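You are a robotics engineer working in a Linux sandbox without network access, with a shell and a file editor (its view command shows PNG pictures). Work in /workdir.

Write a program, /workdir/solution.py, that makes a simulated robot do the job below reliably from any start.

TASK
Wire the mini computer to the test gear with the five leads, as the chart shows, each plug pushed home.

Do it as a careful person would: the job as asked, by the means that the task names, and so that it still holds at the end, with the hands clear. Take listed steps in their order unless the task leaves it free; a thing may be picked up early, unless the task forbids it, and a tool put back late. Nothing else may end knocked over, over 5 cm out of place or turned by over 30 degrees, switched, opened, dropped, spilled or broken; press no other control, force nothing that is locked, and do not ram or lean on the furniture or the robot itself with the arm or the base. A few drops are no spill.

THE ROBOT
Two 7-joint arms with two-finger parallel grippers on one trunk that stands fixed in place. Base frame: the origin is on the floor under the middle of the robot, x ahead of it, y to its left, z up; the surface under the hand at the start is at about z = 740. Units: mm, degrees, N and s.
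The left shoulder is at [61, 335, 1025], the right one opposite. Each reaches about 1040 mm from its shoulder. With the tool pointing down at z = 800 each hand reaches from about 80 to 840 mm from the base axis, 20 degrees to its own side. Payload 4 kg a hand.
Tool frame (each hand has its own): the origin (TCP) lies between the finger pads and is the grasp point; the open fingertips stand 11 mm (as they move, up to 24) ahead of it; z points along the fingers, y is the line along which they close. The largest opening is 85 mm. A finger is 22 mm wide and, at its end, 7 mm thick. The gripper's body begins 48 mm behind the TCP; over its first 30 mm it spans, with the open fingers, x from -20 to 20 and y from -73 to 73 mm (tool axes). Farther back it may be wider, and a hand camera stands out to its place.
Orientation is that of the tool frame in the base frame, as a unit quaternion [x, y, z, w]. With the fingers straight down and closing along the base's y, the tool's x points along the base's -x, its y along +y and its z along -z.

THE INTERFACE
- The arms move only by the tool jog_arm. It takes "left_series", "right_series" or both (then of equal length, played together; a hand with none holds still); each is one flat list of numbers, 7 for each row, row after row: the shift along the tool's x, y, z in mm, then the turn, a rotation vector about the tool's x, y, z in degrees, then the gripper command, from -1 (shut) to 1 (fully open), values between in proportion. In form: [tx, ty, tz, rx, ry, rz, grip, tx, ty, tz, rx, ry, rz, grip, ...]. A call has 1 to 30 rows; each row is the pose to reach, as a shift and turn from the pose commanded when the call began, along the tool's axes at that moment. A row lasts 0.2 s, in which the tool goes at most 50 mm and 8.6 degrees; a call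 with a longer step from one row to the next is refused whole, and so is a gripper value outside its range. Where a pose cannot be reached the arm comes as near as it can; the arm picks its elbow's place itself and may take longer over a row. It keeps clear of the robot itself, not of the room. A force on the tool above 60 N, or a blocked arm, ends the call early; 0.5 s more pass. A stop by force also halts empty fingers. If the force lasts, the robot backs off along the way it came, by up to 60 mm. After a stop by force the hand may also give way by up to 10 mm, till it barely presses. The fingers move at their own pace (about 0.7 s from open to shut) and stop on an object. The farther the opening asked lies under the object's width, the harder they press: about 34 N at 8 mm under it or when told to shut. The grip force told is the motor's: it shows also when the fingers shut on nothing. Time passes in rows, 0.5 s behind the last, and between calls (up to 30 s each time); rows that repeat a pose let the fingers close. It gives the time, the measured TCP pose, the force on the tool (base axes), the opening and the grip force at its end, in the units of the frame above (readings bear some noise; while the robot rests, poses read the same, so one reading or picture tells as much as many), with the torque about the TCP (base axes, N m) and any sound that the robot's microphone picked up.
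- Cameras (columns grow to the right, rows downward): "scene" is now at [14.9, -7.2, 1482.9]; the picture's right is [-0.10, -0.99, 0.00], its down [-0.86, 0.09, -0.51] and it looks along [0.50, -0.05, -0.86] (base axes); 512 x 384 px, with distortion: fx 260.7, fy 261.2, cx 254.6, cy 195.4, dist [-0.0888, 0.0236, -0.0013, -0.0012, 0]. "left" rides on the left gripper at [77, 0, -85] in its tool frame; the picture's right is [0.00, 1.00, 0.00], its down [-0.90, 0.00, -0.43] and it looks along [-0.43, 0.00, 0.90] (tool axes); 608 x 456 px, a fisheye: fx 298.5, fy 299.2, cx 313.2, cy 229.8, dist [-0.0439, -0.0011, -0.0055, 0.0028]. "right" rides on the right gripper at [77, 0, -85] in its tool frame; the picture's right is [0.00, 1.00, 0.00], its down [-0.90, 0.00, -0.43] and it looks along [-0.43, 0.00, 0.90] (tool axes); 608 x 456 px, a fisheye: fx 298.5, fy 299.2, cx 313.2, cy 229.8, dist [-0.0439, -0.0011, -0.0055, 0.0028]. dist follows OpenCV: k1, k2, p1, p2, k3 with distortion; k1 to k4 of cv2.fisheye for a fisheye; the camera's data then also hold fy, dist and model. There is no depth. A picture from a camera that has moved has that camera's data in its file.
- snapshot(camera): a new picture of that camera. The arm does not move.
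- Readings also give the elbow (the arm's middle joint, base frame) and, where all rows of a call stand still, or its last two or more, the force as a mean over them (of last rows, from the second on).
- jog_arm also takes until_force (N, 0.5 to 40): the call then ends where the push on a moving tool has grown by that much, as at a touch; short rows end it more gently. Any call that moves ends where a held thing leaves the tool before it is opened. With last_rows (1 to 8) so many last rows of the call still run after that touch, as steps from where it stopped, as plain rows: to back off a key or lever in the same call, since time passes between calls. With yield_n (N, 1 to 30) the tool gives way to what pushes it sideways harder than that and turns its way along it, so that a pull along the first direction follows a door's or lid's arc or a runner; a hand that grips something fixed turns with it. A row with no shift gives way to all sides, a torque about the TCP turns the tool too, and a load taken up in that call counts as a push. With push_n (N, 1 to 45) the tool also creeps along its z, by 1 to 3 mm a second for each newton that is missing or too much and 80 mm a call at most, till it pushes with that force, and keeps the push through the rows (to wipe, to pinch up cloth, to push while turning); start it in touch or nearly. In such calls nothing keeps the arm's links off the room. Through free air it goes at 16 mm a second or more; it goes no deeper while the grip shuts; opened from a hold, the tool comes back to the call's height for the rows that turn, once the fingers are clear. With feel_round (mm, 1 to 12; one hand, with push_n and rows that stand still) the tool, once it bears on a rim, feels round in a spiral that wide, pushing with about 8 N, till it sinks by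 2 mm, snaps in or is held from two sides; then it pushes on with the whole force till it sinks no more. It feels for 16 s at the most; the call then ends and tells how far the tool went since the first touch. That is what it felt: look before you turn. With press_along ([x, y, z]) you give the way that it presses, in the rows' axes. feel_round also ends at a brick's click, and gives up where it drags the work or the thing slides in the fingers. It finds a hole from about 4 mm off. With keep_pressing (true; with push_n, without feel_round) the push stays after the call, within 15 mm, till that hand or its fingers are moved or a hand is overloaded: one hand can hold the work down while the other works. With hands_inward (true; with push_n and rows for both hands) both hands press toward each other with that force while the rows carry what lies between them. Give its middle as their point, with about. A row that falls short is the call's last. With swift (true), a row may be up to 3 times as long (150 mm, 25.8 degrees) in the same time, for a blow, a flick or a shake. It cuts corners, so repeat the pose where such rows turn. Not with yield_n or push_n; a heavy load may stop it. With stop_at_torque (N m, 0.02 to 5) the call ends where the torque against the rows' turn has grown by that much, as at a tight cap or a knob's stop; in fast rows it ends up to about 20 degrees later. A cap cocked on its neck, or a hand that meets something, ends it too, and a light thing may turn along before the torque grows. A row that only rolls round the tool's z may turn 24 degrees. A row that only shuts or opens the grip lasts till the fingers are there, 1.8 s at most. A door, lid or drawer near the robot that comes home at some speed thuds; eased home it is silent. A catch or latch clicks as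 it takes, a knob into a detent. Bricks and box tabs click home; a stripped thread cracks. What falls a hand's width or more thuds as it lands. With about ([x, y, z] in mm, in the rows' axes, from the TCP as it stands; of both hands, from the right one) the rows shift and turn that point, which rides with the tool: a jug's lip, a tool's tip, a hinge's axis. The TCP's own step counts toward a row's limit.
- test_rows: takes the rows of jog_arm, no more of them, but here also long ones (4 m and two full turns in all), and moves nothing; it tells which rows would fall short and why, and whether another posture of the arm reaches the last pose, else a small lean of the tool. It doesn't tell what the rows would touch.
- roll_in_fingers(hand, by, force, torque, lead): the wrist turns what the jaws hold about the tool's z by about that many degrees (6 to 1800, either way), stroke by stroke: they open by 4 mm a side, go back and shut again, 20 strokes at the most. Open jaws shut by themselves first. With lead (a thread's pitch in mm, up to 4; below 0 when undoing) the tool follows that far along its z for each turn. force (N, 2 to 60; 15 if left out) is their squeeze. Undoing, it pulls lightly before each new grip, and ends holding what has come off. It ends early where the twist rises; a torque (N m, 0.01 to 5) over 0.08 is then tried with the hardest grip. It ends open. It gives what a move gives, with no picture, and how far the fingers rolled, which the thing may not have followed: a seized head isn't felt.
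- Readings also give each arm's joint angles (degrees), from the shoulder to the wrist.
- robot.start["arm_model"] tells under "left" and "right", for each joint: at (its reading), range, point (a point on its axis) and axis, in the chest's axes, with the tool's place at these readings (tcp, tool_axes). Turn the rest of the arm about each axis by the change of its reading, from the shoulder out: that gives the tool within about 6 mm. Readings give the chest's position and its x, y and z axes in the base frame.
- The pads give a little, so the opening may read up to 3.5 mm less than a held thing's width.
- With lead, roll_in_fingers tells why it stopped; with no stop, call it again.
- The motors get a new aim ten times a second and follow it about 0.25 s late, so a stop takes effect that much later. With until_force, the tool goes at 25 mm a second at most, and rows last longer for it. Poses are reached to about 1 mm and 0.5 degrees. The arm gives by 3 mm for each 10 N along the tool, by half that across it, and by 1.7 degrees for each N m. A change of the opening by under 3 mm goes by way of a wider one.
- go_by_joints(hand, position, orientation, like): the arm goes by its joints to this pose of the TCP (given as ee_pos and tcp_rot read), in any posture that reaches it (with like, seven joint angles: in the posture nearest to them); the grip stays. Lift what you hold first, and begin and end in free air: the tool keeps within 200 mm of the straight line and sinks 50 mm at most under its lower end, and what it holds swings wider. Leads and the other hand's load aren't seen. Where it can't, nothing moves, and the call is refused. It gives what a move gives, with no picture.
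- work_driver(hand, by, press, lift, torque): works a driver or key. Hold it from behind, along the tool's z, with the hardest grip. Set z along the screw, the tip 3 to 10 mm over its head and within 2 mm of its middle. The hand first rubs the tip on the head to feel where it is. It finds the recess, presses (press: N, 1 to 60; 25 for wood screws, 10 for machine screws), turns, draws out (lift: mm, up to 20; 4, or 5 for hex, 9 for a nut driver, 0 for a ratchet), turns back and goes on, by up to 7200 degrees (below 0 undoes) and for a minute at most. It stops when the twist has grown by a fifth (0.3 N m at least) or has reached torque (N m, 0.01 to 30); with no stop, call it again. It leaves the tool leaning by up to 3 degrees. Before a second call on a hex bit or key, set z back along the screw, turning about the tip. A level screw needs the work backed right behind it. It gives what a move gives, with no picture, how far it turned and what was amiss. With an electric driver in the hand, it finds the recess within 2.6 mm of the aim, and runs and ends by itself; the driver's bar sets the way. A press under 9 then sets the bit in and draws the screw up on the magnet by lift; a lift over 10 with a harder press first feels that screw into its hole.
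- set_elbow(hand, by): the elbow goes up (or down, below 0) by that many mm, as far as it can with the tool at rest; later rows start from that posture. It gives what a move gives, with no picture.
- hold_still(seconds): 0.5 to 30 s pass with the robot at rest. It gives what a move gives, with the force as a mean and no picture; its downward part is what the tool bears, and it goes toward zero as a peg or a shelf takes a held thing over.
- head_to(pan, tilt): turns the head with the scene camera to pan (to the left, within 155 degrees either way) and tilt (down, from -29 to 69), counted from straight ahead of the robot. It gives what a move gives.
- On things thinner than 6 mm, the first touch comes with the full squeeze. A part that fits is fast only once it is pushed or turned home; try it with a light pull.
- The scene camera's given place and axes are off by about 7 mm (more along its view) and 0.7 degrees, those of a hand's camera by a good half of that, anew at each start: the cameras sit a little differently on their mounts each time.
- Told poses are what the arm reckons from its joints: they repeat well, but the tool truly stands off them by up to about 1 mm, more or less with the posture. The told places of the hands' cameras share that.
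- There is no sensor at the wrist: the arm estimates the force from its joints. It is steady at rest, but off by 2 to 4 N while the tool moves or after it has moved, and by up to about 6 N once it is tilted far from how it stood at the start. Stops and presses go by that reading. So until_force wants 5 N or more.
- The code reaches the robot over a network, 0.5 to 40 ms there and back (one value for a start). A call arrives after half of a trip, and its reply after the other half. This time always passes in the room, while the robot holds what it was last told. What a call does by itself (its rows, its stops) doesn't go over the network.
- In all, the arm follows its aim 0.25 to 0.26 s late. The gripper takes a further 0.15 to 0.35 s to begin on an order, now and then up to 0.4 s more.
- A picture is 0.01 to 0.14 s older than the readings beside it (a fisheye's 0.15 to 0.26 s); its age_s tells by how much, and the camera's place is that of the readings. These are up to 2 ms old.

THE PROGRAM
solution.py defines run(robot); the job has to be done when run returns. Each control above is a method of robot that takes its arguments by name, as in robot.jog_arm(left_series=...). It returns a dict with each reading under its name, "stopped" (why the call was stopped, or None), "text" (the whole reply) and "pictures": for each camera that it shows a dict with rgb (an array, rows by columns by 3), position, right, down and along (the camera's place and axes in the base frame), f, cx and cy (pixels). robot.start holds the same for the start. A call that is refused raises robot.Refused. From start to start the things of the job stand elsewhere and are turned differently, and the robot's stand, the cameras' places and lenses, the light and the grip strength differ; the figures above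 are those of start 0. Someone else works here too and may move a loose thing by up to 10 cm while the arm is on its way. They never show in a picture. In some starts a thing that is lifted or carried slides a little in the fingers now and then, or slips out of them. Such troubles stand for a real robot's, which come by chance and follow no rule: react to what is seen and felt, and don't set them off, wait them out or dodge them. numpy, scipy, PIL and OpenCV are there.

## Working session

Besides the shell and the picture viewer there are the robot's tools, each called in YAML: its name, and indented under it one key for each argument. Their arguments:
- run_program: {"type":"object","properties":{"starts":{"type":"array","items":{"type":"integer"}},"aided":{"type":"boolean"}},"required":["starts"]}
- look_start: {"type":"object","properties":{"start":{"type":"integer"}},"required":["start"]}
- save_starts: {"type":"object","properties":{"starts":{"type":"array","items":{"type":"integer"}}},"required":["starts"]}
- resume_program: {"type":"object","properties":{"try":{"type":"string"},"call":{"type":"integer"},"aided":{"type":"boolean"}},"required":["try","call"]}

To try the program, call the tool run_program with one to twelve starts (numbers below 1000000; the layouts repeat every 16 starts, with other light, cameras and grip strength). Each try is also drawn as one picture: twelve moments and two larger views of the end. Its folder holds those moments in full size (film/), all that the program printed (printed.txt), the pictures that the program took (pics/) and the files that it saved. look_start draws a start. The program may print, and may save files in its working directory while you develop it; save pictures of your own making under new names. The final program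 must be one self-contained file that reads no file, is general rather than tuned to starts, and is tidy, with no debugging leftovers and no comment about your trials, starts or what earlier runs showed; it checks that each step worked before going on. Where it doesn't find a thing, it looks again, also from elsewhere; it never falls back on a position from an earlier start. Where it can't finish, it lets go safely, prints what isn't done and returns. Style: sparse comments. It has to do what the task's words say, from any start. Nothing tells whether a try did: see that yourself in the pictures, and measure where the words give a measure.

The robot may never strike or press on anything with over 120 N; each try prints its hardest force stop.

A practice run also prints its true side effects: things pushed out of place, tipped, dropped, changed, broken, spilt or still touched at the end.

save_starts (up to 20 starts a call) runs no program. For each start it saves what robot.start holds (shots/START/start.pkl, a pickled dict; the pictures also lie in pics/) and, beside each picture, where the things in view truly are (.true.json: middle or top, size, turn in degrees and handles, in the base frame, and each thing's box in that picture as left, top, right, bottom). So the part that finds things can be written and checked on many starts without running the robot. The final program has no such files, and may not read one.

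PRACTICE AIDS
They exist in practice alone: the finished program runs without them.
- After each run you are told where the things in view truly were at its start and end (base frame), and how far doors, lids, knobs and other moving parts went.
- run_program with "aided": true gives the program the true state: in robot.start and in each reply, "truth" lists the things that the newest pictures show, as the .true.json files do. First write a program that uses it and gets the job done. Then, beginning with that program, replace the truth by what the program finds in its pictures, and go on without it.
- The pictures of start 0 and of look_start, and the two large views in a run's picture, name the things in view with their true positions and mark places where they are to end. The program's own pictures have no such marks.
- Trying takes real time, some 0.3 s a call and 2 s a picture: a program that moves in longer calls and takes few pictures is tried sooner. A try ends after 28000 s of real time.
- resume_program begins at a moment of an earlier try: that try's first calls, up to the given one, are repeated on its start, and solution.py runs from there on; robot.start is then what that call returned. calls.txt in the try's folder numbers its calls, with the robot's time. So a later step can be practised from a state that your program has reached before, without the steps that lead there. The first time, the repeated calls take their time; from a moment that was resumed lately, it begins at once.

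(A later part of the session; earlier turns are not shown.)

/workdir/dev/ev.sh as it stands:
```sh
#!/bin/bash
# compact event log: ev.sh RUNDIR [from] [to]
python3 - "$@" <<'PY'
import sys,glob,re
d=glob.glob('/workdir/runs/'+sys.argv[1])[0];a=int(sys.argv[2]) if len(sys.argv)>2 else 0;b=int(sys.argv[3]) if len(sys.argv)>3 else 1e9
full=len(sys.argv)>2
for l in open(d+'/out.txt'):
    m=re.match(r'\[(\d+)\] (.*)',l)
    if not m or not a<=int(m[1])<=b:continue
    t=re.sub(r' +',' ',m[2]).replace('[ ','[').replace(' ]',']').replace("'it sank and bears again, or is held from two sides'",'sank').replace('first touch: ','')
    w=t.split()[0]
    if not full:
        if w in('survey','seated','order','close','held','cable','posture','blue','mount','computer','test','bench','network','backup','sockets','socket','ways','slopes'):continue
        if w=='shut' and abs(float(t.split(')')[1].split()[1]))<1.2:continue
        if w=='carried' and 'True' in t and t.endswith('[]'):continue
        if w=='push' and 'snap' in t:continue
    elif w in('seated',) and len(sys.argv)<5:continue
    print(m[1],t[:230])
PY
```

run_program:
  starts: [198,196,202,206,193,200,203,192,194,207,201,205]

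```text
start 198: the program ran to its end; ended at 1000 s after 637 calls; force stops 0; side effects: none; picture: runs/020_start198/film.png
truly, at the start (base frame, mm): black power lead middle [466.0, 203.0, 742.0]; black power plug middle [456.0, 331.0, 745.0], turned -5.0 degrees; black power plug middle [500.0, 327.0, 745.0], turned -5.0 degrees; purple video lead middle [352.0, 198.0, 742.0]; purple video plug middle [325.0, 324.0, 745.0], turned 2.0 degrees; purple video plug middle [369.0, 325.0, 745.0], turned 2.0 degrees; yellow network lead middle [464.0, -57.0, 759.0]; yellow network plug middle [445.0, 35.0, 746.0], turned 29.0 degrees; yellow network plug middle [483.0, 56.0, 746.0], turned 29.0 degrees; blue data lead middle [379.0, -197.0, 743.0]; blue data plug middle [375.0, -68.0, 744.0], turned -8.0 degrees; blue data plug middle [419.0, -76.0, 745.0], turned -7.0 degrees; green sound lead middle [496.0, -349.0, 742.0]; green sound plug middle [478.0, -220.0, 745.0], turned -2.0 degrees; green sound plug middle [522.0, -221.0, 745.0], turned -2.0 degrees; wiring chart middle [739.0, 53.0, 873.0], turned -91.0 degrees
truly, at the end (base frame, mm): black power lead middle [408.0, 221.0, 757.0]; black power plug middle [519.0, 343.0, 778.0], turned -90.0 degrees; black power plug middle [519.0, 106.0, 778.0], turned -90.0 degrees; purple video lead middle [398.0, 146.0, 760.0]; purple video plug middle [518.0, 225.0, 778.0], turned -90.0 degrees; purple video plug middle [518.0, 68.0, 778.0], turned -90.0 degrees; yellow network lead middle [436.0, -39.0, 769.0]; yellow network plug middle [523.0, 30.0, 778.0], turned -90.0 degrees; yellow network plug middle [523.0, -119.0, 778.0], turned -90.0 degrees; blue data lead middle [429.0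, -127.0, 762.0]; blue data plug middle [519.0, -245.0, 778.0], turned -90.0 degrees; blue data plug middle [519.0, -8.0, 778.0], turned -90.0 degrees; green sound lead middle [421.0, -193.0, 759.0]; green sound plug middle [522.0, -46.0, 778.0], turned -90.0 degrees; green sound plug middle [523.0, -342.0, 778.0], turned -90.0 degrees; brown mailer left inner wall middle [495.0, -588.0, 741.0], turned to 0.0 degrees (shut 90.0, open 0.0)
truly, parts that move: brown mailer left inner wall turns from 90 (shut) to 0 (open) degrees: 0 at the start, 0 to 0 on the way, 0 at the end
All ten plugs are home.

start 196: the program ran to its end; ended at 1437 s after 876 calls; force stops 0; side effects: none; picture: runs/020_start196/film.png
truly, at the start (base frame, mm): black power lead middle [443.0, 109.0, 744.0]; black power plug middle [423.0, 220.0, 745.0], turned 24.0 degrees; black power plug middle [463.0, 238.0, 745.0], turned 24.0 degrees; purple video lead middle [330.0, -13.0, 742.0]; purple video plug middle [249.0, 86.0, 745.0], turned 29.0 degrees; purple video plug middle [288.0, 108.0, 745.0], turned 29.0 degrees; yellow network lead middle [459.0, -123.0, 751.0]; yellow network plug middle [403.0, -20.0, 746.0], turned 36.0 degrees; yellow network plug middle [439.0, 7.0, 746.0], turned 38.0 degrees; blue data lead middle [366.0, -284.0, 742.0]; blue data plug middle [278.0, -191.0, 744.0], turned 34.0 degrees; blue data plug middle [314.0, -167.0, 744.0], turned 34.0 degrees; green sound lead middle [452.0, -221.0, 746.0]; green sound plug middle [431.0, -110.0, 745.0], turned 27.0 degrees; green sound plug middle [449.0, -88.0, 747.0], turned 25.0 degrees; wiring chart middle [690.0, -105.0, 873.0], turned -90.0 degrees
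truly, at the end (base frame, mm): black power lead middle [371.0, 179.0, 764.0]; black power plug middle [469.0, 293.0, 778.0], turned -90.0 degrees; black power plug middle [469.0, 56.0, 777.0], turned -89.0 degrees; purple video lead middle [377.0, 77.0, 762.0]; purple video plug middle [468.0, 175.0, 778.0], turned -90.0 degrees; purple video plug middle [468.0, 18.0, 778.0], turned -90.0 degrees; yellow network lead middle [361.0, -73.0, 757.0]; yellow network plug middle [473.0, -20.0, 778.0], turned -90.0 degrees; yellow network plug middle [473.0, -169.0, 778.0], turned -90.0 degrees; blue data lead middle [360.0, -180.0, 762.0]; blue data plug middle [469.0, -58.0, 778.0], turned -90.0 degrees; blue data plug middle [469.0, -295.0, 779.0], turned -90.0 degrees; green sound lead middle [376.0, -233.0, 762.0]; green sound plug middle [473.0, -96.0, 778.0], turned -90.0 degrees; green sound plug middle [473.0, -392.0, 778.0], turned -90.0 degrees; brown mailer left inner wall middle [445.0, -638.0, 741.0], turned to 0.0 degrees (shut 90.0, open 0.0)
truly, parts that move: brown mailer left inner wall turns from 90 (shut) to 0 (open) degrees: 0 at the start, 0 to 0 on the way, 0 at the end
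All ten plugs are home.

start 202: the program ran to its end; ended at 1042 s after 637 calls; force stops 0; side effects: none; picture: runs/020_start202/film.png
truly, at the start (base frame, mm): black power lead middle [375.0, 255.0, 742.0]; black power plug middle [432.0, 370.0, 745.0], turned -36.0 degrees; black power plug middle [467.0, 345.0, 745.0], turned -36.0 degrees; purple video lead middle [331.0, 31.0, 742.0]; purple video plug middle [255.0, 133.0, 745.0], turned 27.0 degrees; purple video plug middle [294.0, 153.0, 745.0], turned 27.0 degrees; yellow network lead middle [441.0, -27.0, 750.0]; yellow network plug middle [430.0, 86.0, 746.0], turned 11.0 degrees; yellow network plug middle [473.0, 95.0, 746.0], turned 11.0 degrees; blue data lead middle [263.0, -252.0, 742.0]; blue data plug middle [296.0, -128.0, 744.0], turned -25.0 degrees; blue data plug middle [336.0, -146.0, 744.0], turned -25.0 degrees; green sound lead middle [449.0, -229.0, 742.0]; green sound plug middle [424.0, -100.0, 745.0], turned 1.0 degrees; green sound plug middle [468.0, -99.0, 745.0], turned 2.0 degrees; wiring chart middle [690.0, -55.0, 873.0], turned -90.0 degrees
truly, at the end (base frame, mm): black power lead middle [370.0, 195.0, 759.0]; black power plug middle [469.0, 343.0, 778.0], turned -90.0 degrees; black power plug middle [469.0, 106.0, 778.0], turned -90.0 degrees; purple video lead middle [348.0, 146.0, 760.0]; purple video plug middle [468.0, 225.0, 778.0], turned -90.0 degrees; purple video plug middle [468.0, 68.0, 778.0], turned -90.0 degrees; yellow network lead middle [369.0, 1.0, 760.0]; yellow network plug middle [473.0, 30.0, 778.0], turned -90.0 degrees; yellow network plug middle [473.0, -119.0, 778.0], turned -90.0 degrees; blue data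 lead middle [359.0, -123.0, 761.0]; blue data plug middle [469.0, -8.0, 778.0], turned -90.0 degrees; blue data plug middle [469.0, -245.0, 778.0], turned -90.0 degrees; green sound lead middle [374.0, -183.0, 766.0]; green sound plug middle [472.0, -46.0, 778.0], turned -90.0 degrees; green sound plug middle [473.0, -342.0, 778.0], turned -90.0 degrees; brown mailer left inner wall middle [445.0, -588.0, 741.0], turned to 0.0 degrees (shut 90.0, open 0.0)
truly, parts that move: brown mailer left inner wall turns from 90 (shut) to 0 (open) degrees: 0 at the start, 0 to 0 on the way, 0 at the end; brown mailer left front ear turns from 90 (shut) to 0 (open) degrees: -0 at the start, -0 to -0 on the way, -0 at the end
All ten plugs are home.

start 206: the program ran to its end; ended at 664 s after 436 calls; force stops 0; side effects: none; picture: runs/020_start206/film.png
truly, at the start (base frame, mm): black power lead middle [452.0, 283.0, 742.0]; black power plug middle [439.0, 411.0, 745.0], turned -25.0 degrees; black power plug middle [479.0, 392.0, 745.0], turned -25.0 degrees; purple video lead middle [385.0, 177.0, 742.0]; purple video plug middle [359.0, 302.0, 745.0], turned 2.0 degrees; purple video plug middle [403.0, 304.0, 745.0], turned 2.0 degrees; yellow network lead middle [535.0, 55.0, 742.0]; yellow network plug middle [482.0, 174.0, 746.0], turned 14.0 degrees; yellow network plug middle [524.0, 185.0, 746.0], turned 14.0 degrees; blue data lead middle [370.0, -144.0, 742.0]; blue data plug middle [368.0, -16.0, 744.0], turned -9.0 degrees; blue data plug middle [411.0, -23.0, 744.0], turned -9.0 degrees; green sound lead middle [515.0, -183.0, 742.0]; green sound plug middle [509.0, -52.0, 745.0], turned -7.0 degrees; green sound plug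 middle [553.0, -57.0, 745.0], turned -7.0 degrees; wiring chart middle [787.0, 17.0, 873.0], turned -92.0 degrees
truly, at the end (base frame, mm): black power lead middle [460.0, 312.0, 760.0]; black power plug middle [569.0, 443.0, 778.0], turned -90.0 degrees; black power plug middle [569.0, 206.0, 778.0], turned -90.0 degrees; purple video lead middle [450.0, 234.0, 758.0]; purple video plug middle [568.0, 325.0, 778.0], turned -90.0 degrees; purple video plug middle [568.0, 168.0, 778.0], turned -90.0 degrees; yellow network lead middle [530.0, 21.0, 758.0]; yellow network plug middle [573.0, 130.0, 778.0], turned -90.0 degrees; yellow network plug middle [573.0, -19.0, 778.0], turned -90.0 degrees; blue data lead middle [459.0, -27.0, 760.0]; blue data plug middle [569.0, 92.0, 778.0], turned -90.0 degrees; blue data plug middle [569.0, -145.0, 778.0], turned -90.0 degrees; green sound lead middle [471.0, -94.0, 759.0]; green sound plug middle [572.0, 54.0, 778.0], turned -90.0 degrees; green sound plug middle [572.0, -242.0, 778.0], turned -90.0 degrees; brown mailer left inner wall middle [545.0, -488.0, 741.0], turned to 0.0 degrees (shut 90.0, open 0.0)
truly, parts that move: brown mailer left front ear turns from 90 (shut) to 0 (open) degrees: -0 at the start, -0 to -0 on the way, -0 at the end; brown mailer left inner wall turns from 90 (shut) to 0 (open) degrees: 0 at the start, 0 to 0 on the way, 0 at the end; brown mailer left wall top turns from 90 (shut) to 0 (open) degrees: 0 at the start, 0 to 0 on the way, 0 at the end
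All ten plugs are home.

start 193: the program ran to its end; ended at 689 s after 441 calls; force stops 0; side effects: none; picture: runs/020_start193/film.png
truly, at the start (base frame, mm): black power lead middle [371.0, 395.0, 744.0]; black power plug middle [348.0, 524.0, 745.0], turned -17.0 degrees; black power plug middle [389.0, 511.0, 745.0], turned -17.0 degrees; purple video lead middle [302.0, 177.0, 742.0]; purple video plug middle [318.0, 305.0, 745.0], turned -17.0 degrees; purple video plug middle [360.0, 292.0, 745.0], turned -17.0 degrees; yellow network lead middle [433.0, 104.0, 742.0]; yellow network plug middle [473.0, 228.0, 746.0], turned -28.0 degrees; yellow network plug middle [512.0, 208.0, 746.0], turned -28.0 degrees; blue data lead middle [283.0, -54.0, 742.0]; blue data plug middle [305.0, 72.0, 744.0], turned -20.0 degrees; blue data plug middle [347.0, 57.0, 744.0], turned -20.0 degrees; green sound lead middle [445.0, -250.0, 742.0]; green sound plug middle [447.0, -119.0, 745.0], turned -11.0 degrees; green sound plug middle [490.0, -127.0, 745.0], turned -11.0 degrees; wiring chart middle [740.0, 45.0, 873.0], turned -90.0 degrees
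truly, at the end (base frame, mm): black power lead middle [409.0, 315.0, 761.0]; black power plug middle [519.0, 443.0, 778.0], turned -90.0 degrees; black power plug middle [519.0, 206.0, 778.0], turned -90.0 degrees; purple video lead middle [398.0, 248.0, 758.0]; purple video plug middle [518.0, 325.0, 778.0], turned -90.0 degrees; purple video plug middle [518.0, 168.0, 778.0], turned -90.0 degrees; yellow network lead middle [400.0, 53.0, 758.0]; yellow network plug middle [523.0, 130.0, 778.0], turned -90.0 degrees; yellow network plug middle [523.0, -19.0, 778.0], turned -90.0 degrees; blue data lead middle [409.0, -27.0, 759.0]; blue data plug middle [519.0, 92.0, 778.0], turned -90.0 degrees; blue data plug middle [519.0, -145.0, 778.0], turned -90.0 degrees; green sound lead middle [424.0, -91.0, 760.0]; green sound plug middle [522.0, 54.0, 778.0], turned -90.0 degrees; green sound plug middle [523.0, -242.0, 778.0], turned -90.0 degrees; brown mailer left inner wall middle [495.0, -488.0, 741.0], turned to 0.0 degrees (shut 90.0, open 0.0)
truly, parts that move: brown mailer left inner wall turns from 90 (shut) to 0 (open) degrees: 0 at the start, 0 to 0 on the way, 0 at the end
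All ten plugs are home.

start 200: the program ran to its end; ended at 796 s after 521 calls; force stops 0; side effects: none; picture: runs/020_start200/film.png
truly, at the start (base frame, mm): black power lead middle [475.0, 241.0, 742.0]; black power plug middle [457.0, 368.0, 745.0], turned -2.0 degrees; black power plug middle [501.0, 367.0, 745.0], turned -2.0 degrees; purple video lead middle [325.0, -32.0, 742.0]; purple video plug middle [355.0, 92.0, 745.0], turned -22.0 degrees; purple video plug middle [396.0, 75.0, 745.0], turned -22.0 degrees; yellow network lead middle [424.0, -130.0, 743.0]; yellow network plug middle [454.0, -52.0, 747.0], turned 14.0 degrees; yellow network plug middle [496.0, -41.0, 746.0], turned 14.0 degrees; blue data lead middle [304.0, -240.0, 742.0]; blue data plug middle [328.0, -114.0, 744.0], turned -21.0 degrees; blue data plug middle [370.0, -130.0, 744.0], turned -21.0 degrees; green sound lead middle [477.0, -335.0, 742.0]; green sound plug middle [397.0, -236.0, 745.0], turned 36.0 degrees; green sound plug middle [433.0, -210.0, 745.0], turned 36.0 degrees; wiring chart middle [735.0, -122.0, 873.0], turned -90.0 degrees
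truly, at the end (base frame, mm): black power lead middle [414.0, 189.0, 758.0]; black power plug middle [519.0, 293.0, 778.0], turned -90.0 degrees; black power plug middle [519.0, 56.0, 778.0], turned -90.0 degrees; purple video lead middle [398.0, 97.0, 758.0]; purple video plug middle [518.0, 175.0, 778.0], turned -90.0 degrees; purple video plug middle [518.0, 18.0, 777.0], turned -90.0 degrees; yellow network lead middle [434.0, -52.0, 757.0]; yellow network plug middle [523.0, -20.0, 778.0], turned -90.0 degrees; yellow network plug middle [523.0, -169.0, 778.0], turned -90.0 degrees; blue data lead middle [409.0, -177.0, 760.0]; blue data plug middle [519.0, -58.0, 778.0], turned -90.0 degrees; blue data plug middle [519.0, -295.0, 778.0], turned -90.0 degrees; green sound lead middle [424.0, -241.0, 760.0]; green sound plug middle [522.0, -96.0, 778.0], turned -89.0 degrees; green sound plug middle [523.0, -392.0, 778.0], turned -90.0 degrees; brown mailer left inner wall middle [495.0, -638.0, 741.0], turned to 0.0 degrees (shut 90.0, open 0.0)
truly, parts that move: brown mailer left inner wall turns from 90 (shut) to 0 (open) degrees: 0 at the start, 0 to 0 on the way, 0 at the end
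All ten plugs are home.

start 203: the program ran to its end; ended at 778 s after 502 calls; force stops 0; side effects: none; picture: runs/020_start203/film.png
truly, at the start (base frame, mm): black power lead middle [558.0, 228.0, 742.0]; black power plug middle [524.0, 346.0, 745.0], turned 18.0 degrees; black power plug middle [566.0, 359.0, 745.0], turned 18.0 degrees; purple video lead middle [310.0, 126.0, 741.0]; purple video plug middle [348.0, 248.0, 745.0], turned -27.0 degrees; purple video plug middle [387.0, 228.0, 745.0], turned -27.0 degrees; yellow network lead middle [517.0, -124.0, 742.0]; yellow network plug middle [433.0, -25.0, 746.0], turned 31.0 degrees; yellow network plug middle [470.0, -3.0, 746.0], turned 31.0 degrees; blue data lead middle [339.0, -250.0, 742.0]; blue data plug middle [375.0, -127.0, 744.0], turned -26.0 degrees; blue data plug middle [414.0, -146.0, 744.0], turned -26.0 degrees; green sound lead middle [516.0, -358.0, 742.0]; green sound plug middle [438.0, -256.0, 745.0], turned 32.0 degrees; green sound plug middle [475.0, -232.0, 745.0], turned 32.0 degrees; brown mailer left inner wall middle [545.0, -638.0, 741.0], turned to 0.0 degrees (shut 90.0, open 0.0)
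truly, at the end (base frame, mm): black power lead middle [464.0, 168.0, 756.0]; black power plug middle [569.0, 293.0, 778.0], turned -90.0 degrees; black power plug middle [569.0, 56.0, 778.0], turned -90.0 degrees; purple video lead middle [448.0, 95.0, 762.0]; purple video plug middle [568.0, 175.0, 778.0], turned -90.0 degrees; purple video plug middle [568.0, 18.0, 778.0], turned -90.0 degrees; yellow network lead middle [463.0, -71.0, 766.0]; yellow network plug middle [573.0, -20.0, 778.0], turned -90.0 degrees; yellow network plug middle [573.0, -169.0, 778.0], turned -90.0 degrees; blue data lead middle [459.0, -176.0, 760.0]; blue data plug middle [569.0, -58.0, 778.0], turned -90.0 degrees; blue data plug middle [569.0, -295.0, 778.0], turned -90.0 degrees; green sound lead middle [474.0, -240.0, 760.0]; green sound plug middle [573.0, -96.0, 778.0], turned -90.0 degrees; green sound plug middle [573.0, -392.0, 778.0], turned -90.0 degrees; brown mailer left inner wall middle [545.0, -638.0, 741.0], turned to 0.0 degrees (shut 90.0, open 0.0)
truly, parts that move: brown mailer left inner wall turns from 90 (shut) to 0 (open) degrees: 0 at the start, 0 to 0 on the way, 0 at the end
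All ten plugs are home.

start 192: the program ran to its end; ended at 784 s after 518 calls; force stops 0; side effects: none; picture: runs/020_start192/film.png
truly, at the start (base frame, mm): black power lead middle [391.0, 178.0, 742.0]; black power plug middle [381.0, 303.0, 745.0], turned 1.0 degrees; black power plug middle [425.0, 304.0, 745.0], turned 1.0 degrees; purple video lead middle [223.0, 74.0, 742.0]; purple video plug middle [261.0, 197.0, 745.0], turned -27.0 degrees; purple video plug middle [300.0, 177.0, 745.0], turned -27.0 degrees; yellow network lead middle [376.0, -27.0, 742.0]; yellow network plug middle [425.0, 96.0, 746.0], turned -38.0 degrees; yellow network plug middle [459.0, 69.0, 746.0], turned -38.0 degrees; blue data lead middle [265.0, -195.0, 742.0]; blue data plug middle [251.0, -68.0, 744.0], turned -4.0 degrees; blue data plug middle [295.0, -70.0, 744.0], turned -4.0 degrees; green sound lead middle [394.0, -329.0, 742.0]; green sound plug middle [425.0, -202.0, 745.0], turned -23.0 degrees; green sound plug middle [466.0, -220.0, 745.0], turned -23.0 degrees; wiring chart middle [690.0, -105.0, 873.0], turned -90.0 degrees
truly, at the end (base frame, mm): black power lead middle [369.0, 151.0, 762.0]; black power plug middle [469.0, 293.0, 778.0], turned -90.0 degrees; black power plug middle [469.0, 56.0, 778.0], turned -90.0 degrees; purple video lead middle [348.0, 96.0, 760.0]; purple video plug middle [468.0, 175.0, 778.0], turned -90.0 degrees; purple video plug middle [468.0, 18.0, 778.0], turned -90.0 degrees; yellow network lead middle [350.0, -104.0, 759.0]; yellow network plug middle [473.0, -20.0, 778.0], turned -90.0 degrees; yellow network plug middle [473.0, -169.0, 778.0], turned -90.0 degrees; blue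 data lead middle [359.0, -177.0, 759.0]; blue data plug middle [469.0, -58.0, 778.0], turned -90.0 degrees; blue data plug middle [469.0, -295.0, 778.0], turned -90.0 degrees; green sound lead middle [372.0, -244.0, 759.0]; green sound plug middle [473.0, -96.0, 778.0], turned -90.0 degrees; green sound plug middle [473.0, -392.0, 778.0], turned -90.0 degrees; brown mailer left inner wall middle [445.0, -638.0, 741.0], turned to 0.0 degrees (shut 90.0, open 0.0)
truly, parts that move: brown mailer left inner wall turns from 90 (shut) to 0 (open) degrees: 0 at the start, 0 to 0 on the way, 0 at the end
All ten plugs are home.

start 194: the program ran to its end; ended at 911 s after 580 calls; force stops 0; side effects: none; picture: runs/020_start194/film.png
truly, at the start (base frame, mm): black power lead middle [414.0, 176.0, 742.0]; black power plug middle [349.0, 287.0, 745.0], turned 21.0 degrees; black power plug middle [390.0, 302.0, 745.0], turned 20.0 degrees; purple video lead middle [237.0, 100.0, 742.0]; purple video plug middle [250.0, 228.0, 745.0], turned -16.0 degrees; purple video plug middle [293.0, 216.0, 745.0], turned -16.0 degrees; yellow network lead middle [443.0, -75.0, 742.0]; yellow network plug middle [400.0, 55.0, 746.0], turned 9.0 degrees; yellow network plug middle [446.0, 48.0, 746.0], turned 14.0 degrees; blue data lead middle [352.0, -193.0, 743.0]; blue data plug middle [261.0, -103.0, 744.0], turned 37.0 degrees; blue data plug middle [296.0, -77.0, 744.0], turned 31.0 degrees; green sound lead middle [428.0, -266.0, 744.0]; green sound plug middle [410.0, -139.0, 745.0], turned -2.0 degrees; green sound plug middle [438.0, -135.0, 746.0], turned 6.0 degrees; wiring chart middle [686.0, -59.0, 873.0], turned -90.0 degrees
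truly, at the end (base frame, mm): black power lead middle [390.0, 218.0, 765.0]; black power plug middle [469.0, 343.0, 778.0], turned -90.0 degrees; black power plug middle [469.0, 106.0, 778.0], turned -90.0 degrees; purple video lead middle [348.0, 146.0, 760.0]; purple video plug middle [468.0, 225.0, 778.0], turned -90.0 degrees; purple video plug middle [468.0, 68.0, 778.0], turned -90.0 degrees; yellow network lead middle [358.0, -17.0, 756.0]; yellow network plug middle [473.0, 30.0, 778.0], turned -90.0 degrees; yellow network plug middle [473.0, -119.0, 778.0], turned -90.0 degrees; blue data lead middle [360.0, -127.0, 758.0]; blue data plug middle [469.0, -8.0, 778.0], turned -90.0 degrees; blue data plug middle [469.0, -245.0, 779.0], turned -90.0 degrees; green sound lead middle [390.0, -205.0, 760.0]; green sound plug middle [472.0, -46.0, 778.0], turned -90.0 degrees; green sound plug middle [473.0, -342.0, 778.0], turned -90.0 degrees; brown mailer left inner wall middle [445.0, -588.0, 741.0], turned to 0.0 degrees (shut 90.0, open 0.0)
truly, parts that move: brown mailer left inner wall turns from 90 (shut) to 0 (open) degrees: 0 at the start, 0 to 0 on the way, 0 at the end; brown mailer left front ear turns from 90 (shut) to 0 (open) degrees: -0 at the start, -0 to -0 on the way, -0 at the end
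All ten plugs are home.

start 207: the program ran to its end; ended at 741 s after 467 calls; force stops 0; side effects: none; picture: runs/020_start207/film.png
truly, at the start (base frame, mm): black power lead middle [385.0, 151.0, 749.0]; black power plug middle [324.0, 236.0, 745.0], turned -15.0 degrees; black power plug middle [367.0, 222.0, 745.0], turned -17.0 degrees; purple video lead middle [273.0, 28.0, 754.0]; purple video plug middle [236.0, 146.0, 745.0], turned 2.0 degrees; purple video plug middle [280.0, 148.0, 745.0], turned 2.0 degrees; yellow network lead middle [334.0, -47.0, 742.0]; yellow network plug middle [335.0, 85.0, 746.0], turned -17.0 degrees; yellow network plug middle [377.0, 72.0, 747.0], turned -17.0 degrees; blue data lead middle [250.0, -194.0, 742.0]; blue data plug middle [252.0, -66.0, 744.0], turned -11.0 degrees; blue data plug middle [295.0, -74.0, 744.0], turned -11.0 degrees; green sound lead middle [408.0, -254.0, 742.0]; green sound plug middle [425.0, -124.0, 745.0], turned -17.0 degrees; green sound plug middle [467.0, -137.0, 745.0], turned -17.0 degrees; wiring chart middle [690.0, -105.0, 873.0], turned -90.0 degrees
truly, at the end (base frame, mm): black power lead middle [424.0, 161.0, 762.0]; black power plug middle [469.0, 57.0, 779.0], turned -91.0 degrees; black power plug middle [469.0, 293.0, 778.0], turned -90.0 degrees; purple video lead middle [350.0, 84.0, 765.0]; purple video plug middle [468.0, 175.0, 778.0], turned -90.0 degrees; purple video plug middle [468.0, 18.0, 777.0], turned -90.0 degrees; yellow network lead middle [390.0, -140.0, 760.0]; yellow network plug middle [473.0, -20.0, 778.0], turned -90.0 degrees; yellow network plug middle [473.0, -169.0, 778.0], turned -90.0 degrees; blue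 data lead middle [375.0, -196.0, 762.0]; blue data plug middle [469.0, -58.0, 778.0], turned -90.0 degrees; blue data plug middle [469.0, -295.0, 778.0], turned -90.0 degrees; green sound lead middle [376.0, -250.0, 759.0]; green sound plug middle [473.0, -96.0, 778.0], turned -89.0 degrees; green sound plug middle [473.0, -392.0, 778.0], turned -90.0 degrees; brown mailer left inner wall middle [445.0, -638.0, 741.0], turned to 0.0 degrees (shut 90.0, open 0.0)
truly, parts that move: brown mailer left inner wall turns from 90 (shut) to 0 (open) degrees: 0 at the start, 0 to 0 on the way, 0 at the end; brown mailer left front ear turns from 90 (shut) to 0 (open) degrees: -0 at the start, -0 to -0 on the way, -0 at the end
All ten plugs are home.

start 201: the program ran to its end; ended at 682 s after 461 calls; force stops 0; side effects: none; picture: runs/020_start201/film.png
truly, at the start (base frame, mm): black power lead middle [381.0, 260.0, 742.0]; black power plug middle [322.0, 374.0, 745.0], turned 18.0 degrees; black power plug middle [363.0, 387.0, 745.0], turned 18.0 degrees; purple video lead middle [278.0, 97.0, 742.0]; purple video plug middle [251.0, 223.0, 745.0], turned 2.0 degrees; purple video plug middle [295.0, 224.0, 745.0], turned 2.0 degrees; yellow network lead middle [382.0, -30.0, 742.0]; yellow network plug middle [422.0, 94.0, 746.0], turned -28.0 degrees; yellow network plug middle [461.0, 73.0, 746.0], turned -28.0 degrees; blue data lead middle [226.0, -176.0, 742.0]; blue data plug middle [259.0, -52.0, 744.0], turned -25.0 degrees; blue data plug middle [299.0, -71.0, 744.0], turned -25.0 degrees; green sound lead middle [310.0, -304.0, 742.0]; green sound plug middle [328.0, -174.0, 745.0], turned -18.0 degrees; green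 sound plug middle [370.0, -188.0, 745.0], turned -18.0 degrees; wiring chart middle [690.0, -54.0, 873.0], turned -91.0 degrees
truly, at the end (base frame, mm): black power lead middle [358.0, 224.0, 759.0]; black power plug middle [469.0, 343.0, 778.0], turned -90.0 degrees; black power plug middle [469.0, 106.0, 778.0], turned -90.0 degrees; purple video lead middle [348.0, 148.0, 758.0]; purple video plug middle [468.0, 225.0, 778.0], turned -90.0 degrees; purple video plug middle [468.0, 68.0, 778.0], turned -90.0 degrees; yellow network lead middle [379.0, -5.0, 764.0]; yellow network plug middle [473.0, 30.0, 778.0], turned -90.0 degrees; yellow network plug middle [473.0, -119.0, 778.0], turned -90.0 degrees; blue data lead middle [359.0, -127.0, 760.0]; blue data plug middle [469.0, -8.0, 778.0], turned -90.0 degrees; blue data plug middle [469.0, -245.0, 778.0], turned -90.0 degrees; green sound lead middle [372.0, -195.0, 759.0]; green sound plug middle [472.0, -46.0, 778.0], turned -89.0 degrees; green sound plug middle [473.0, -342.0, 778.0], turned -90.0 degrees; brown mailer left inner wall middle [445.0, -588.0, 741.0], turned to 0.0 degrees (shut 90.0, open 0.0)
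truly, parts that move: brown mailer left inner wall turns from 90 (shut) to 0 (open) degrees: 0 at the start, 0 to 0 on the way, 0 at the end
All ten plugs are home.

start 205: the program ran to its end; ended at 762 s after 498 calls; force stops 0; side effects: none; picture: runs/020_start205/film.png
truly, at the start (base frame, mm): black power lead middle [315.0, 229.0, 742.0]; black power plug middle [295.0, 357.0, 745.0], turned -31.0 degrees; black power plug middle [333.0, 334.0, 745.0], turned -31.0 degrees; purple video lead middle [242.0, 92.0, 742.0]; purple video plug middle [252.0, 220.0, 745.0], turned -14.0 degrees; purple video plug middle [295.0, 209.0, 745.0], turned -14.0 degrees; yellow network lead middle [405.0, -40.0, 742.0]; yellow network plug middle [408.0, 87.0, 746.0], turned -5.0 degrees; yellow network plug middle [452.0, 84.0, 746.0], turned -5.0 degrees; blue data lead middle [284.0, -235.0, 742.0]; blue data plug middle [251.0, -111.0, 744.0], turned 5.0 degrees; blue data plug middle [295.0, -108.0, 744.0], turned 5.0 degrees; green sound lead middle [412.0, -219.0, 742.0]; green sound plug middle [433.0, -90.0, 745.0], turned -19.0 degrees; green sound plug middle [475.0, -104.0, 745.0], turned -19.0 degrees; wiring chart middle [690.0, -55.0, 873.0], turned -90.0 degrees
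truly, at the end (base frame, mm): black power lead middle [363.0, 211.0, 761.0]; black power plug middle [469.0, 343.0, 778.0], turned -90.0 degrees; black power plug middle [469.0, 106.0, 778.0], turned -90.0 degrees; purple video lead middle [350.0, 134.0, 758.0]; purple video plug middle [468.0, 225.0, 778.0], turned -90.0 degrees; purple video plug middle [468.0, 68.0, 778.0], turned -90.0 degrees; yellow network lead middle [355.0, -27.0, 755.0]; yellow network plug middle [473.0, 30.0, 778.0], turned -90.0 degrees; yellow network plug middle [473.0, -119.0, 778.0], turned -90.0 degrees; blue data lead middle [359.0, -127.0, 760.0]; blue data plug middle [469.0, -8.0, 778.0], turned -90.0 degrees; blue data plug middle [469.0, -245.0, 778.0], turned -90.0 degrees; green sound lead middle [372.0, -196.0, 760.0]; green sound plug middle [472.0, -46.0, 778.0], turned -89.0 degrees; green sound plug middle [473.0, -342.0, 778.0], turned -90.0 degrees; brown mailer left inner wall middle [445.0, -588.0, 741.0], turned to 0.0 degrees (shut 90.0, open 0.0)
truly, parts that move: brown mailer left inner wall turns from 90 (shut) to 0 (open) degrees: 0 at the start, 0 to 0 on the way, 0 at the end; brown mailer left front ear turns from 90 (shut) to 0 (open) degrees: -0 at the start, -0 to -0 on the way, -0 at the end
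All ten plugs are home.
```

```bash
cd /workdir; for s in 198 196 202 206 193 200 203 192 194 207 201 205; do echo "== $s"; dev/ev.sh 020_start$s | grep -vE '^[0-9]+ (PLUG|TOUCH .* True$)' | cut -c1-150 | awk '{k=$2} k=="pinched"||k=="drawn"&&$3=="True"{next} {print}' | head -45; done
```

```text
== 198
77  push 14 0 [9.9 0.7 0.7] [-2.3 1.4 -0.9] ['[5.2, 0.6, 0.7]', sank]
78  push 22 0 [10.6 0.5 1.2] [-19.6 5.2 4.6] []
90 PULL power left 33.06 45 [455. 110.] [326. 26.] [(([450., 217.]), 62), (([407., 221.]), 62)]
168 PULL power left SWING 37.55 35 [344. 250.] [400. 196.] []
212 PULL power left SWING 42.25 35 [337. 207.] [376. 249.] []
257 PULL sound right -20.0 40 [472. -341.] [392. -281.] []
277 PULL sound right 20.37 37.0 [472. -295.] [443. -279.] [(([476., -193.]), 69)]
321 PULL sound right 10.82 45 [383. -390.] [324. -389.] [(([476., -226.]), 50), (([437., -205.]), 50)]
395 PULL net right SWING 35.28 35 [397. -29.] [460. -76.] []
400  landed on something True [0.5 1.9 6.9] [0.2 -1. 14.9]
433 PULL usb right 35.8 19.0 [369. -101.] [338. -101.] [(([335., -69.]), 96)]
477 PULL usb right 29.68 22.0 [393. -101.] [347. -95.] [(([348., -52.]), 90)]
529  push 18 0 [12.2 0.7 -0.4] [-18.8 1.7 3.] []
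540  push 18 0 [7.8 0.3 0.4] [-16.9 -2.4 4.1] []
550  push 18 0 [10.5 0.1 0.3] [-18.1 -3.6 4.9] []
560  push 18 0 [12.1 0.4 -0.3] [-16.3 -2.9 1.9] []
570  push 18 0 [7.5 0.4 0.4] [-19.1 -3.4 3.3] []
581  push 18 0 [9.5 -0.2 0.4] [-17. 5.7 5.7] []
591  push 18 0 [6.9 -0.2 0.2] [-17.7 5.2 6.3] []
602  push 18 0 [6.9 -0. 0.3] [-17.9 4.8 8.] []
614  push 18 0 [5.9 -0.3 0.5] [-17.3 0.1 7.4] []
625  push 18 0 [7.2 -0.1 0.2] [-16.5 -0.4 6.9] []
== 196
37 PULL sound right 23.74 45 [445. -310.] [295. -389.] [(([410., -199.]), 62), (([395., -219.]), 62)]
57 PULL power left 31.54 45 [420. 17.] [278. -100.] [(([409., 95.]), 62), (([368., 78.]), 62)]
182 PULL power left SWING 34.34 35 [297. 213.] [439. 269.] []
187  landed on something True [-0.4 1.2 4.1] [-1.4 0.6 9.1]
196 PULL power left SWING 20.3 35 [312. 241.] [406. 279.] []
215 PULL video left 34.24 19.0 [300. 143.] [269. 143.] [(([267., 177.]), 93)]
312 PULL sound right 31.64 22.0 [354. -151.] [357. -239.] [(([398., -248.]), -13)]
331 PULL net left SWING 0.34 35 [336. -156.] [430. -192.] []
339  landed on something True [-1.2 -1.2 2.7] [-2.3 1. 5.3]
376 PULL net right SWING 22.86 35 [266. -83.] [368. 12.] []
396 PULL sound right 12.4 31.0 [443. -133.] [348. -70.] [(([359., 2.]), 81)]
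415 PULL video left SWING 40.24 35 [324. 25.] [339. 76.] []
422  landed on something True [0.6 -0.5 2.2] [-0.1 -2.5 4.2]
431 PULL video left SWING 38.9 35 [327. 52.] [354. 99.] []
436  landed on something True [0.5 -1. 2.4] [0.6 0.5 4.7]
457 PULL sound right 12.48 34.0 [362. -85.] [293. -79.] [(([278., 1.]), 101)]
489  carried False {'until_force': np.int64(8)} [-1.2 -2.3 0.5] ['the held thing left the tool']
489  FAILED
500 PULL sound right 27.55 28.0 [319. -105.] [261. -96.] [(([258., -34.]), 93)]
508  drawn False {'until_force': 8} 2.6 [-1.5 -2.3 -0.4] ['the force on the tool changed by as much as was asked']
526  push 18 0 [13.5 -0.1 0.9] [-11.3 2.2 3.3] []
537 PULL sound right -30.0 40 [291. -281.] [322. -341.] []
559 PULL usb right 22.38 31.0 [309. -254.] [289. -268.] [(([244., -210.]), 128)]
604 PULL usb right 23.2 49.0 [283. -200.] [300. -187.] [(([395., -279.]), -44)]
623 PULL usb right 22.07 52.0 [290. -185.] [298. -177.] [(([405., -271.]), -42)]
642 PULL usb right 19.91 55.0 [286. -174.] [293. -167.] [(([410., -265.]), -40)]
662 PULL usb right 27.62 31.0 [363. -175.] [337. -216.] [(([389., -266.]), -44)]
681 PULL usb right 14.35 22.0 [364. -216.] [295. -264.] [(([309., -304.]), -71)]
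768  push 18 0 [11.5 -0.5 -0.6] [-18.3 -5.1 3.6] []
779  push 18 0 [7.2 -0.1 0.1] [-16.8 -2.6 2.7] []
790  push 18 0 [10.4 0.2 0.6] [-16.4 -4.5 2.6] []
800  push 18 0 [12.7 0.3 -0.9] [-16.6 -3. 2.6] []
810  push 18 0 [8.2 0.1 -0.1] [-16.7 -4.7 3.1] []
820  push 18 0 [9.6 0.1 0.1] [-18.8 -5.1 3.8] []
831  push 18 0 [7.6 0.5 0.2] [-15.4 3.5 4.9] []
842  push 18 0 [8.3 0.8 -1.2] [-14.8 4.4 6.2] []
853  push 18 0 [6.2 0.2 0.3] [-17.1 0.6 6.8] []
864  push 18 0 [8. 0.2 -0.2] [-16.4 0.6 6.5] []
== 202
36 PULL sound left 30.69 45 [438. -323.] [235. -363.] [(([405., -201.]), 50), (([361., -202.]), 50)]
60 PULL net right 7.38 45 [415. -108.] [254. -155.] [(([412., -4.]), 50), (([369., -13.]), 50)]
79 PULL power left 31.34 45 [317. 181.] [341. -5.] [(([415., 193.]), 75), (([380., 218.]), 75)]
114  push 14 0 [8.3 0.8 0.3] [-1. 0.8 -0.4] ['[6.6, -0.5, 0.3]', sank]
155 PULL net right 23.54 25.0 [317. -37.] [344. -63.] [(([384., -33.]), 37)]
238  landed on something True [0.8 -0.9 2.7] [1.8 -0.5 4.4]
257  landed on something True [-0.1 -0.4 2.7] [0.2 -0.4 10.7]
266 PULL power left 30.45 25.0 [313. 117.] [340. 114.] [(([351., 166.]), 78)]
316 PULL power left SWING 42.78 35 [318. 168.] [343. 202.] []
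321  landed on something True [0.6 -0.1 3.1] [-1.4 3. 9.6]
330 PULL power left SWING 37.95 35 [319. 151.] [379. 219.] []
335  landed on something True [0.2 -0.1 3.4] [-0.9 0.1 8.7]
448 PULL sound right SWING 32.74 35 [331. -225.] [416. -184.] []
530  push 18 0 [11.1 -0.4 -0.3] [-17.8 -2.3 6.4] []
541  push 18 0 [7.7 -0.4 0.4] [-17.6 -4.2 7.3] []
551  push 18 0 [9.8 0.1 0.3] [-18.5 -3.3 7.5] []
561  push 18 0 [11.6 -1.3 -0.9] [-16.9 -6.1 4.6] []
571  push 18 0 [6.8 -1.1 0.] [-16.9 -7. 5.9] []
582  push 18 0 [9.8 -0.4 0.1] [-17.9 0.9 5.3] []
592  push 18 0 [7.4 -0.5 0.6] [-17.4 0.7 7.] []
603  push 18 0 [6.8 -0.5 0.3] [-16.2 -2.9 4.5] []
614  push 18 0 [6.9 -0.1 0.5] [-17.3 -3. 6.7] []
625  push 18 0 [6.4 -0.4 0.] [-16.5 -3.3 6.7] []
== 206
49  push 14 0 [8. 0.8 0.2] [-0.6 0.1 0.3] ['[7.9, 0.6, 0.1]', sank]
194 PULL sound right 27.55 45 [510. -277.] [343. -301.] [(([506., -134.]), 50), (([459., -137.]), 50)]
329  push 18 0 [11.8 -0.1 0.] [-19.8 -0.4 5.7] []
340  push 18 0 [7.6 0.1 0.2] [-17.2 -1.8 4.1] []
350  push 18 0 [8.5 -0.1 -0.1] [-17.8 -4.1 3.7] []
361  push 18 0 [11.8 -0.3 0.] [-19.6 3. 6.1] []
371  push 18 0 [7.4 -0.2 1.] [-19.1 4.3 7.5] []
381  push 18 0 [9.1 -0.4 0.5] [-17.8 2.5 6.2] []
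391  push 18 0 [6.5 -0.1 0.6] [-18.3 2.2 7.9] []
402  push 18 0 [6.7 -0.2 -0.2] [-16.5 1.7 5.3] []
413  push 18 0 [6.6 -1.1 0.4] [-18.9 -0.2 9.1] []
424  push 18 0 [7.3 -0.8 -0.6] [-18.7 -2.2 7.3] []
== 193
140 PULL net left 13.77 45 [376. 50.] [292. 4.] [(([454., 136.]), 50), (([416., 156.]), 50)]
332  push 18 0 [11.8 0.7 -0.4] [-16.5 -0.1 2.8] []
343  push 18 0 [7.7 0.5 0.1] [-19.5 -2.2 4.1] []
353  push 18 0 [8.9 0.4 0.4] [-18.8 -7.9 5.6] []
364  push 18 0 [11.6 -0.5 -0.5] [-16.6 3.4 3.] []
374  push 18 0 [7.8 -0.7 0.8] [-18.3 2. 9.7] []
384  push 18 0 [9.9 -0.8 0.2] [-17.4 2.3 6.6] []
394  push 18 0 [6.1 -0.4 0.6] [-17.2 1.5 7.2] []
406  push 18 0 [6.8 -0.5 -0.5] [-16.7 1.4 3.7] []
417  push 18 0 [7.1 0.5 0.2] [-19. 2.9 7.9] []
429  push 18 0 [7.2 -0.5 0.1] [-18.7 -2.4 7.4] []
== 200
37 PULL power left 33.09 45 [471. 146.] [328. 63.] [(([453., 255.]), 62), (([409., 258.]), 62)]
110 PULL net right 23.92 45 [399. -210.] [402. -309.] [(([484., -132.]), 75), (([441., -143.]), 75)]
115  landed on something True [0.4 0.4 2.9] [-0.2 0.7 8.3]
124 PULL net right 22.77 45 [377. -192.] [377. -295.] [(([483., -132.]), 75), (([441., -143.]), 75)]
155 PULL power left SWING 40.8 35 [337. 145.] [438. 225.] []
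177 PULL power left SWING 41.7 35 [355. 206.] [409. 241.] []
414  push 18 0 [11.7 -0.2 -0.5] [-21.1 1.4 4.] []
425  push 18 0 [7.2 0.6 0.] [-16.5 -0.2 5.4] []
435  push 18 0 [8.7 0.2 1.3] [-17.4 -0.4 3.8] []
445  push 18 0 [11.2 1.2 -0.5] [-18.6 -0.7 5.2] []
455  push 18 0 [7.4 1.6 0.7] [-18.8 -2.7 4.9] []
465  push 18 0 [10. 1.2 1.2] [-18.6 -2. 4.4] []
476  push 18 0 [6.8 1.5 -0.3] [-17.1 5.8 6.6] []
487  push 18 0 [6.7 1.7 0.1] [-17.9 7.2 6.8] []
498  push 18 0 [6.1 0.3 0.5] [-18.5 4.5 5.4] []
509  push 18 0 [6.5 -0.1 0.4] [-17.5 -0.8 6.6] []
== 203
37 PULL power left 31.64 45 [560. 132.] [383. 14.] [(([508., 215.]), 62), (([466., 202.]), 62)]
111 PULL power left SWING 41.08 35 [385. 180.] [428. 138.] []
130 PULL power left SWING 38.75 35 [392. 179.] [482. 116.] []
303 PULL net right SWING 33.96 35 [380. -88.] [476. -0.] []
308  landed on something True [2.3 1.1 7.2] [2.7 1.2 14.]
317 PULL net right SWING 38.29 35 [360. -88.] [413. -16.] []
395  push 18 0 [13.2 -0.5 -0.9] [-15.7 0.3 1.7] []
406  push 18 0 [8.1 -0.6 1.1] [-18.3 -1.2 5.3] []
416  push 18 0 [9.1 0.5 0.8] [-19.2 -0.5 3.2] []
426  push 18 0 [11.3 0.3 -0.5] [-19. -3.3 5.3] []
436  push 18 0 [7.1 -0.1 0.6] [-19.9 -5.4 5.8] []
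446  push 18 0 [9.5 0. 0.8] [-17.6 -6.2 3.] []
457  push 18 0 [6.3 -0.2 0.3] [-18.3 4.3 6.5] []
468  push 18 0 [6.5 -0.5 0.1] [-16.8 1.3 5.6] []
479  push 18 0 [6.6 0.1 1.] [-17.7 0.3 6.1] []
490  push 18 0 [6.6 -0.1 -0.3] [-16.9 -1.2 6.] []
== 192
37 PULL sound right 20.15 45 [360. -420.] [249. -457.] [(([412., -295.]), 50), (([372., -277.]), 50)]
163 PULL net right 11.14 45 [323. -107.] [241. -159.] [(([400., -3.]), 50), (([366., 24.]), 50)]
234 PULL power left 26.2 45 [378. 84.] [268. 26.] [(([393., 220.]), 62), (([349., 220.]), 62)]
310 PULL power left SWING 33.77 35 [314. 214.] [399. 151.] []
329 PULL power left SWING 41.08 35 [301. 118.] [362. 84.] []
411  push 18 0 [11.4 0.3 -0.] [-16.3 1.7 8.7] []
422  push 18 0 [7.7 -0.1 0.9] [-19.4 1.1 10.7] []
432  push 18 0 [9.5 0.4 1.] [-17.5 0.6 6.3] []
442  push 18 0 [11.6 -0.4 -0.2] [-17.8 -1.9 6.1] []
452  push 18 0 [7.3 0.1 1.3] [-20. -3.5 9.2] []
462  push 18 0 [10. 0.4 0.8] [-17.4 -3.5 7.1] []
473  push 18 0 [6.5 -1. 0.3] [-19. 2.3 4.5] []
484  push 18 0 [6.9 -0.8 0.7] [-19. 1.8 4.9] []
495  push 18 0 [7. 0.2 0.2] [-18.3 2.4 5.2] []
506  push 18 0 [7.1 -0.9 -0.3] [-17.3 -2.4 4.6] []
== 194
34 PULL sound left 6.98 45 [414. -354.] [230. -366.] [(([396., -213.]), 50), (([364., -218.]), 50)]
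110 PULL power left SWING 40.92 35 [313. 185.] [368. 154.] []
129 PULL power left SWING 41.13 35 [314. 189.] [395. 151.] []
150 PULL net right 23.9 45 [368. -158.] [253. -189.] [(([397., -75.]), 50), (([355., -64.]), 50)]
231  landed on something True [2.7 3.9 5.7] [3.2 2.5 10.4]
291 PULL net right SWING 43.2 35 [259. -34.] [294. 18.] []
364 PULL net right SWING 40.38 35 [265. -36.] [366. 62.] []
384 PULL usb right 26.38 45 [351. -281.] [276. -378.] [(([309., -158.]), 88), (([278., -170.]), 88)]
471  push 18 0 [11.7 0.5 0.2] [-18.4 1.7 6.8] []
483  push 18 0 [7.5 0.8 -0.] [-18. -1.8 7.8] []
493  push 18 0 [9.2 0.1 0.5] [-18.6 -2.6 7.1] []
503  push 18 0 [11.9 0.1 0.] [-16.5 -6.5 3.2] []
513  push 18 0 [7.1 -0.2 0.6] [-17.3 -5. 7.] []
524  push 18 0 [10. -0. 0.8] [-17.6 1. 6.4] []
535  push 18 0 [6.2 0.1 0.3] [-20.3 1.5 5.5] []
546  push 18 0 [6.7 -0.2 0.3] [-17.2 0.5 5.3] []
557  push 18 0 [5.8 0.5 0.9] [-16. -0.5 5.3] []
568  push 18 0 [6.5 -0.5 0.3] [-17.9 -3. 6.3] []
== 207
37 PULL sound left 33.26 45 [380. -343.] [234. -397.] [(([396., -236.]), 50), (([353., -223.]), 50)]
47  drawn False {} 2.9 [-1. 0. -0.1] ['left hand out of reach, approached as far as the arm can: row 15 (row 15: the arm would meet the other arm']
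151 PULL usb right 25.0 46.0 [231. -137.] [245. -134.] [(([279., -252.]), -74)]
360  push 18 0 [11.5 -0.1 0.] [-16.2 0.3 4.9] []
371  push 18 0 [7.3 -0.2 0.9] [-17.2 -1.4 5.7] []
381  push 18 0 [9. 0.5 0.4] [-17.8 -0.8 6.7] []
391  push 18 0 [11.9 -0.4 0.3] [-17.2 -1.2 4.] []
401  push 18 0 [7.2 0.2 1.1] [-18.8 -4.3 7.4] []
411  push 18 0 [10.1 0.2 1.] [-17.5 -3.9 6.1] []
422  push 18 0 [6.4 -1.8 1.] [-17.2 2.6 4.7] []
433  push 18 0 [6.3 -1.6 0.2] [-17.9 -0.2 6.] []
444  push 18 0 [6.2 -0. 0.7] [-16.5 -0.4 5.4] []
455  push 18 0 [6. -0.7 -0.3] [-19.2 -4.2 6.7] []
== 201
36 PULL net right 29.29 45 [342. -118.] [337. -286.] [(([413., -82.]), 75), (([375., -62.]), 75)]
261 PULL net right SWING 38.65 35 [266. -25.] [349. 58.] []
266  landed on something True [0.6 2.8 7.] [-0.9 -1.8 15.1]
275 PULL net right SWING 31.8 35 [298. -11.] [407. 58.] []
353  push 18 0 [11.5 -0.2 -0.4] [-16.7 0.1 5.] []
364  push 18 0 [7.7 0.6 0.4] [-19.3 0.7 5.5] []
374  push 18 0 [10.1 0.3 0.] [-18. -2.5 4.5] []
384  push 18 0 [11.7 -0.1 -0.3] [-17.5 -0.6 4.] []
395  push 18 0 [7.2 0.3 0.6] [-15.6 -3.3 3.4] []
406  push 18 0 [9.7 -0.4 0.4] [-18.6 2.8 6.9] []
416  push 18 0 [6.7 -0.2 0.9] [-18.7 1.6 5.2] []
427  push 18 0 [6.5 -0.4 0.2] [-16.6 0.3 5.9] []
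438  push 18 0 [6.7 -0. 0.7] [-17.8 -0.6 6.5] []
449  push 18 0 [7.2 -0.5 0.2] [-18.8 -3.3 7.1] []
== 205
36 PULL sound left 31.96 45 [376. -308.] [238. -365.] [(([401., -203.]), 50), (([360., -189.]), 50)]
57 PULL net right 32.53 45 [375. -133.] [256. -257.] [(([383., -62.]), 62), (([338., -58.]), 62)]
278  push 14 0 [13.5 0.2 0.8] [0.8 -0.5 0.2] ['[4.8, -0.2, 0.2]', sank]
290 PULL net right SWING 39.31 35 [267. -44.] [318. 25.] []
309 PULL net right SWING 41.67 35 [270. -21.] [309. 27.] []
389  push 18 0 [10.9 -0.4 -0.4] [-17.5 -1.4 5.8] []
400  push 18 0 [7.5 0.4 0.6] [-17.5 -1.8 7.6] []
410  push 18 0 [9.7 0. 0.9] [-19.7 -2.4 5.4] []
421  push 18 0 [12.1 0.3 0.1] [-19. -2.1 4.9] []
432  push 18 0 [7.3 1. 0.3] [-17.1 -4. 5.] []
443  push 18 0 [10. -0.2 0.5] [-18.2 4.6 10.5] []
453  push 18 0 [6.4 -0.1 0.7] [-19.6 5.6 9.5] []
464  push 18 0 [6.5 0.3 -0.2] [-17.9 3. 6.7] []
475  push 18 0 [6.4 0.3 0.6] [-17.5 2.3 7.7] []
486  push 18 0 [6.8 0.4 0.2] [-16.5 1.4 8.4] []
```

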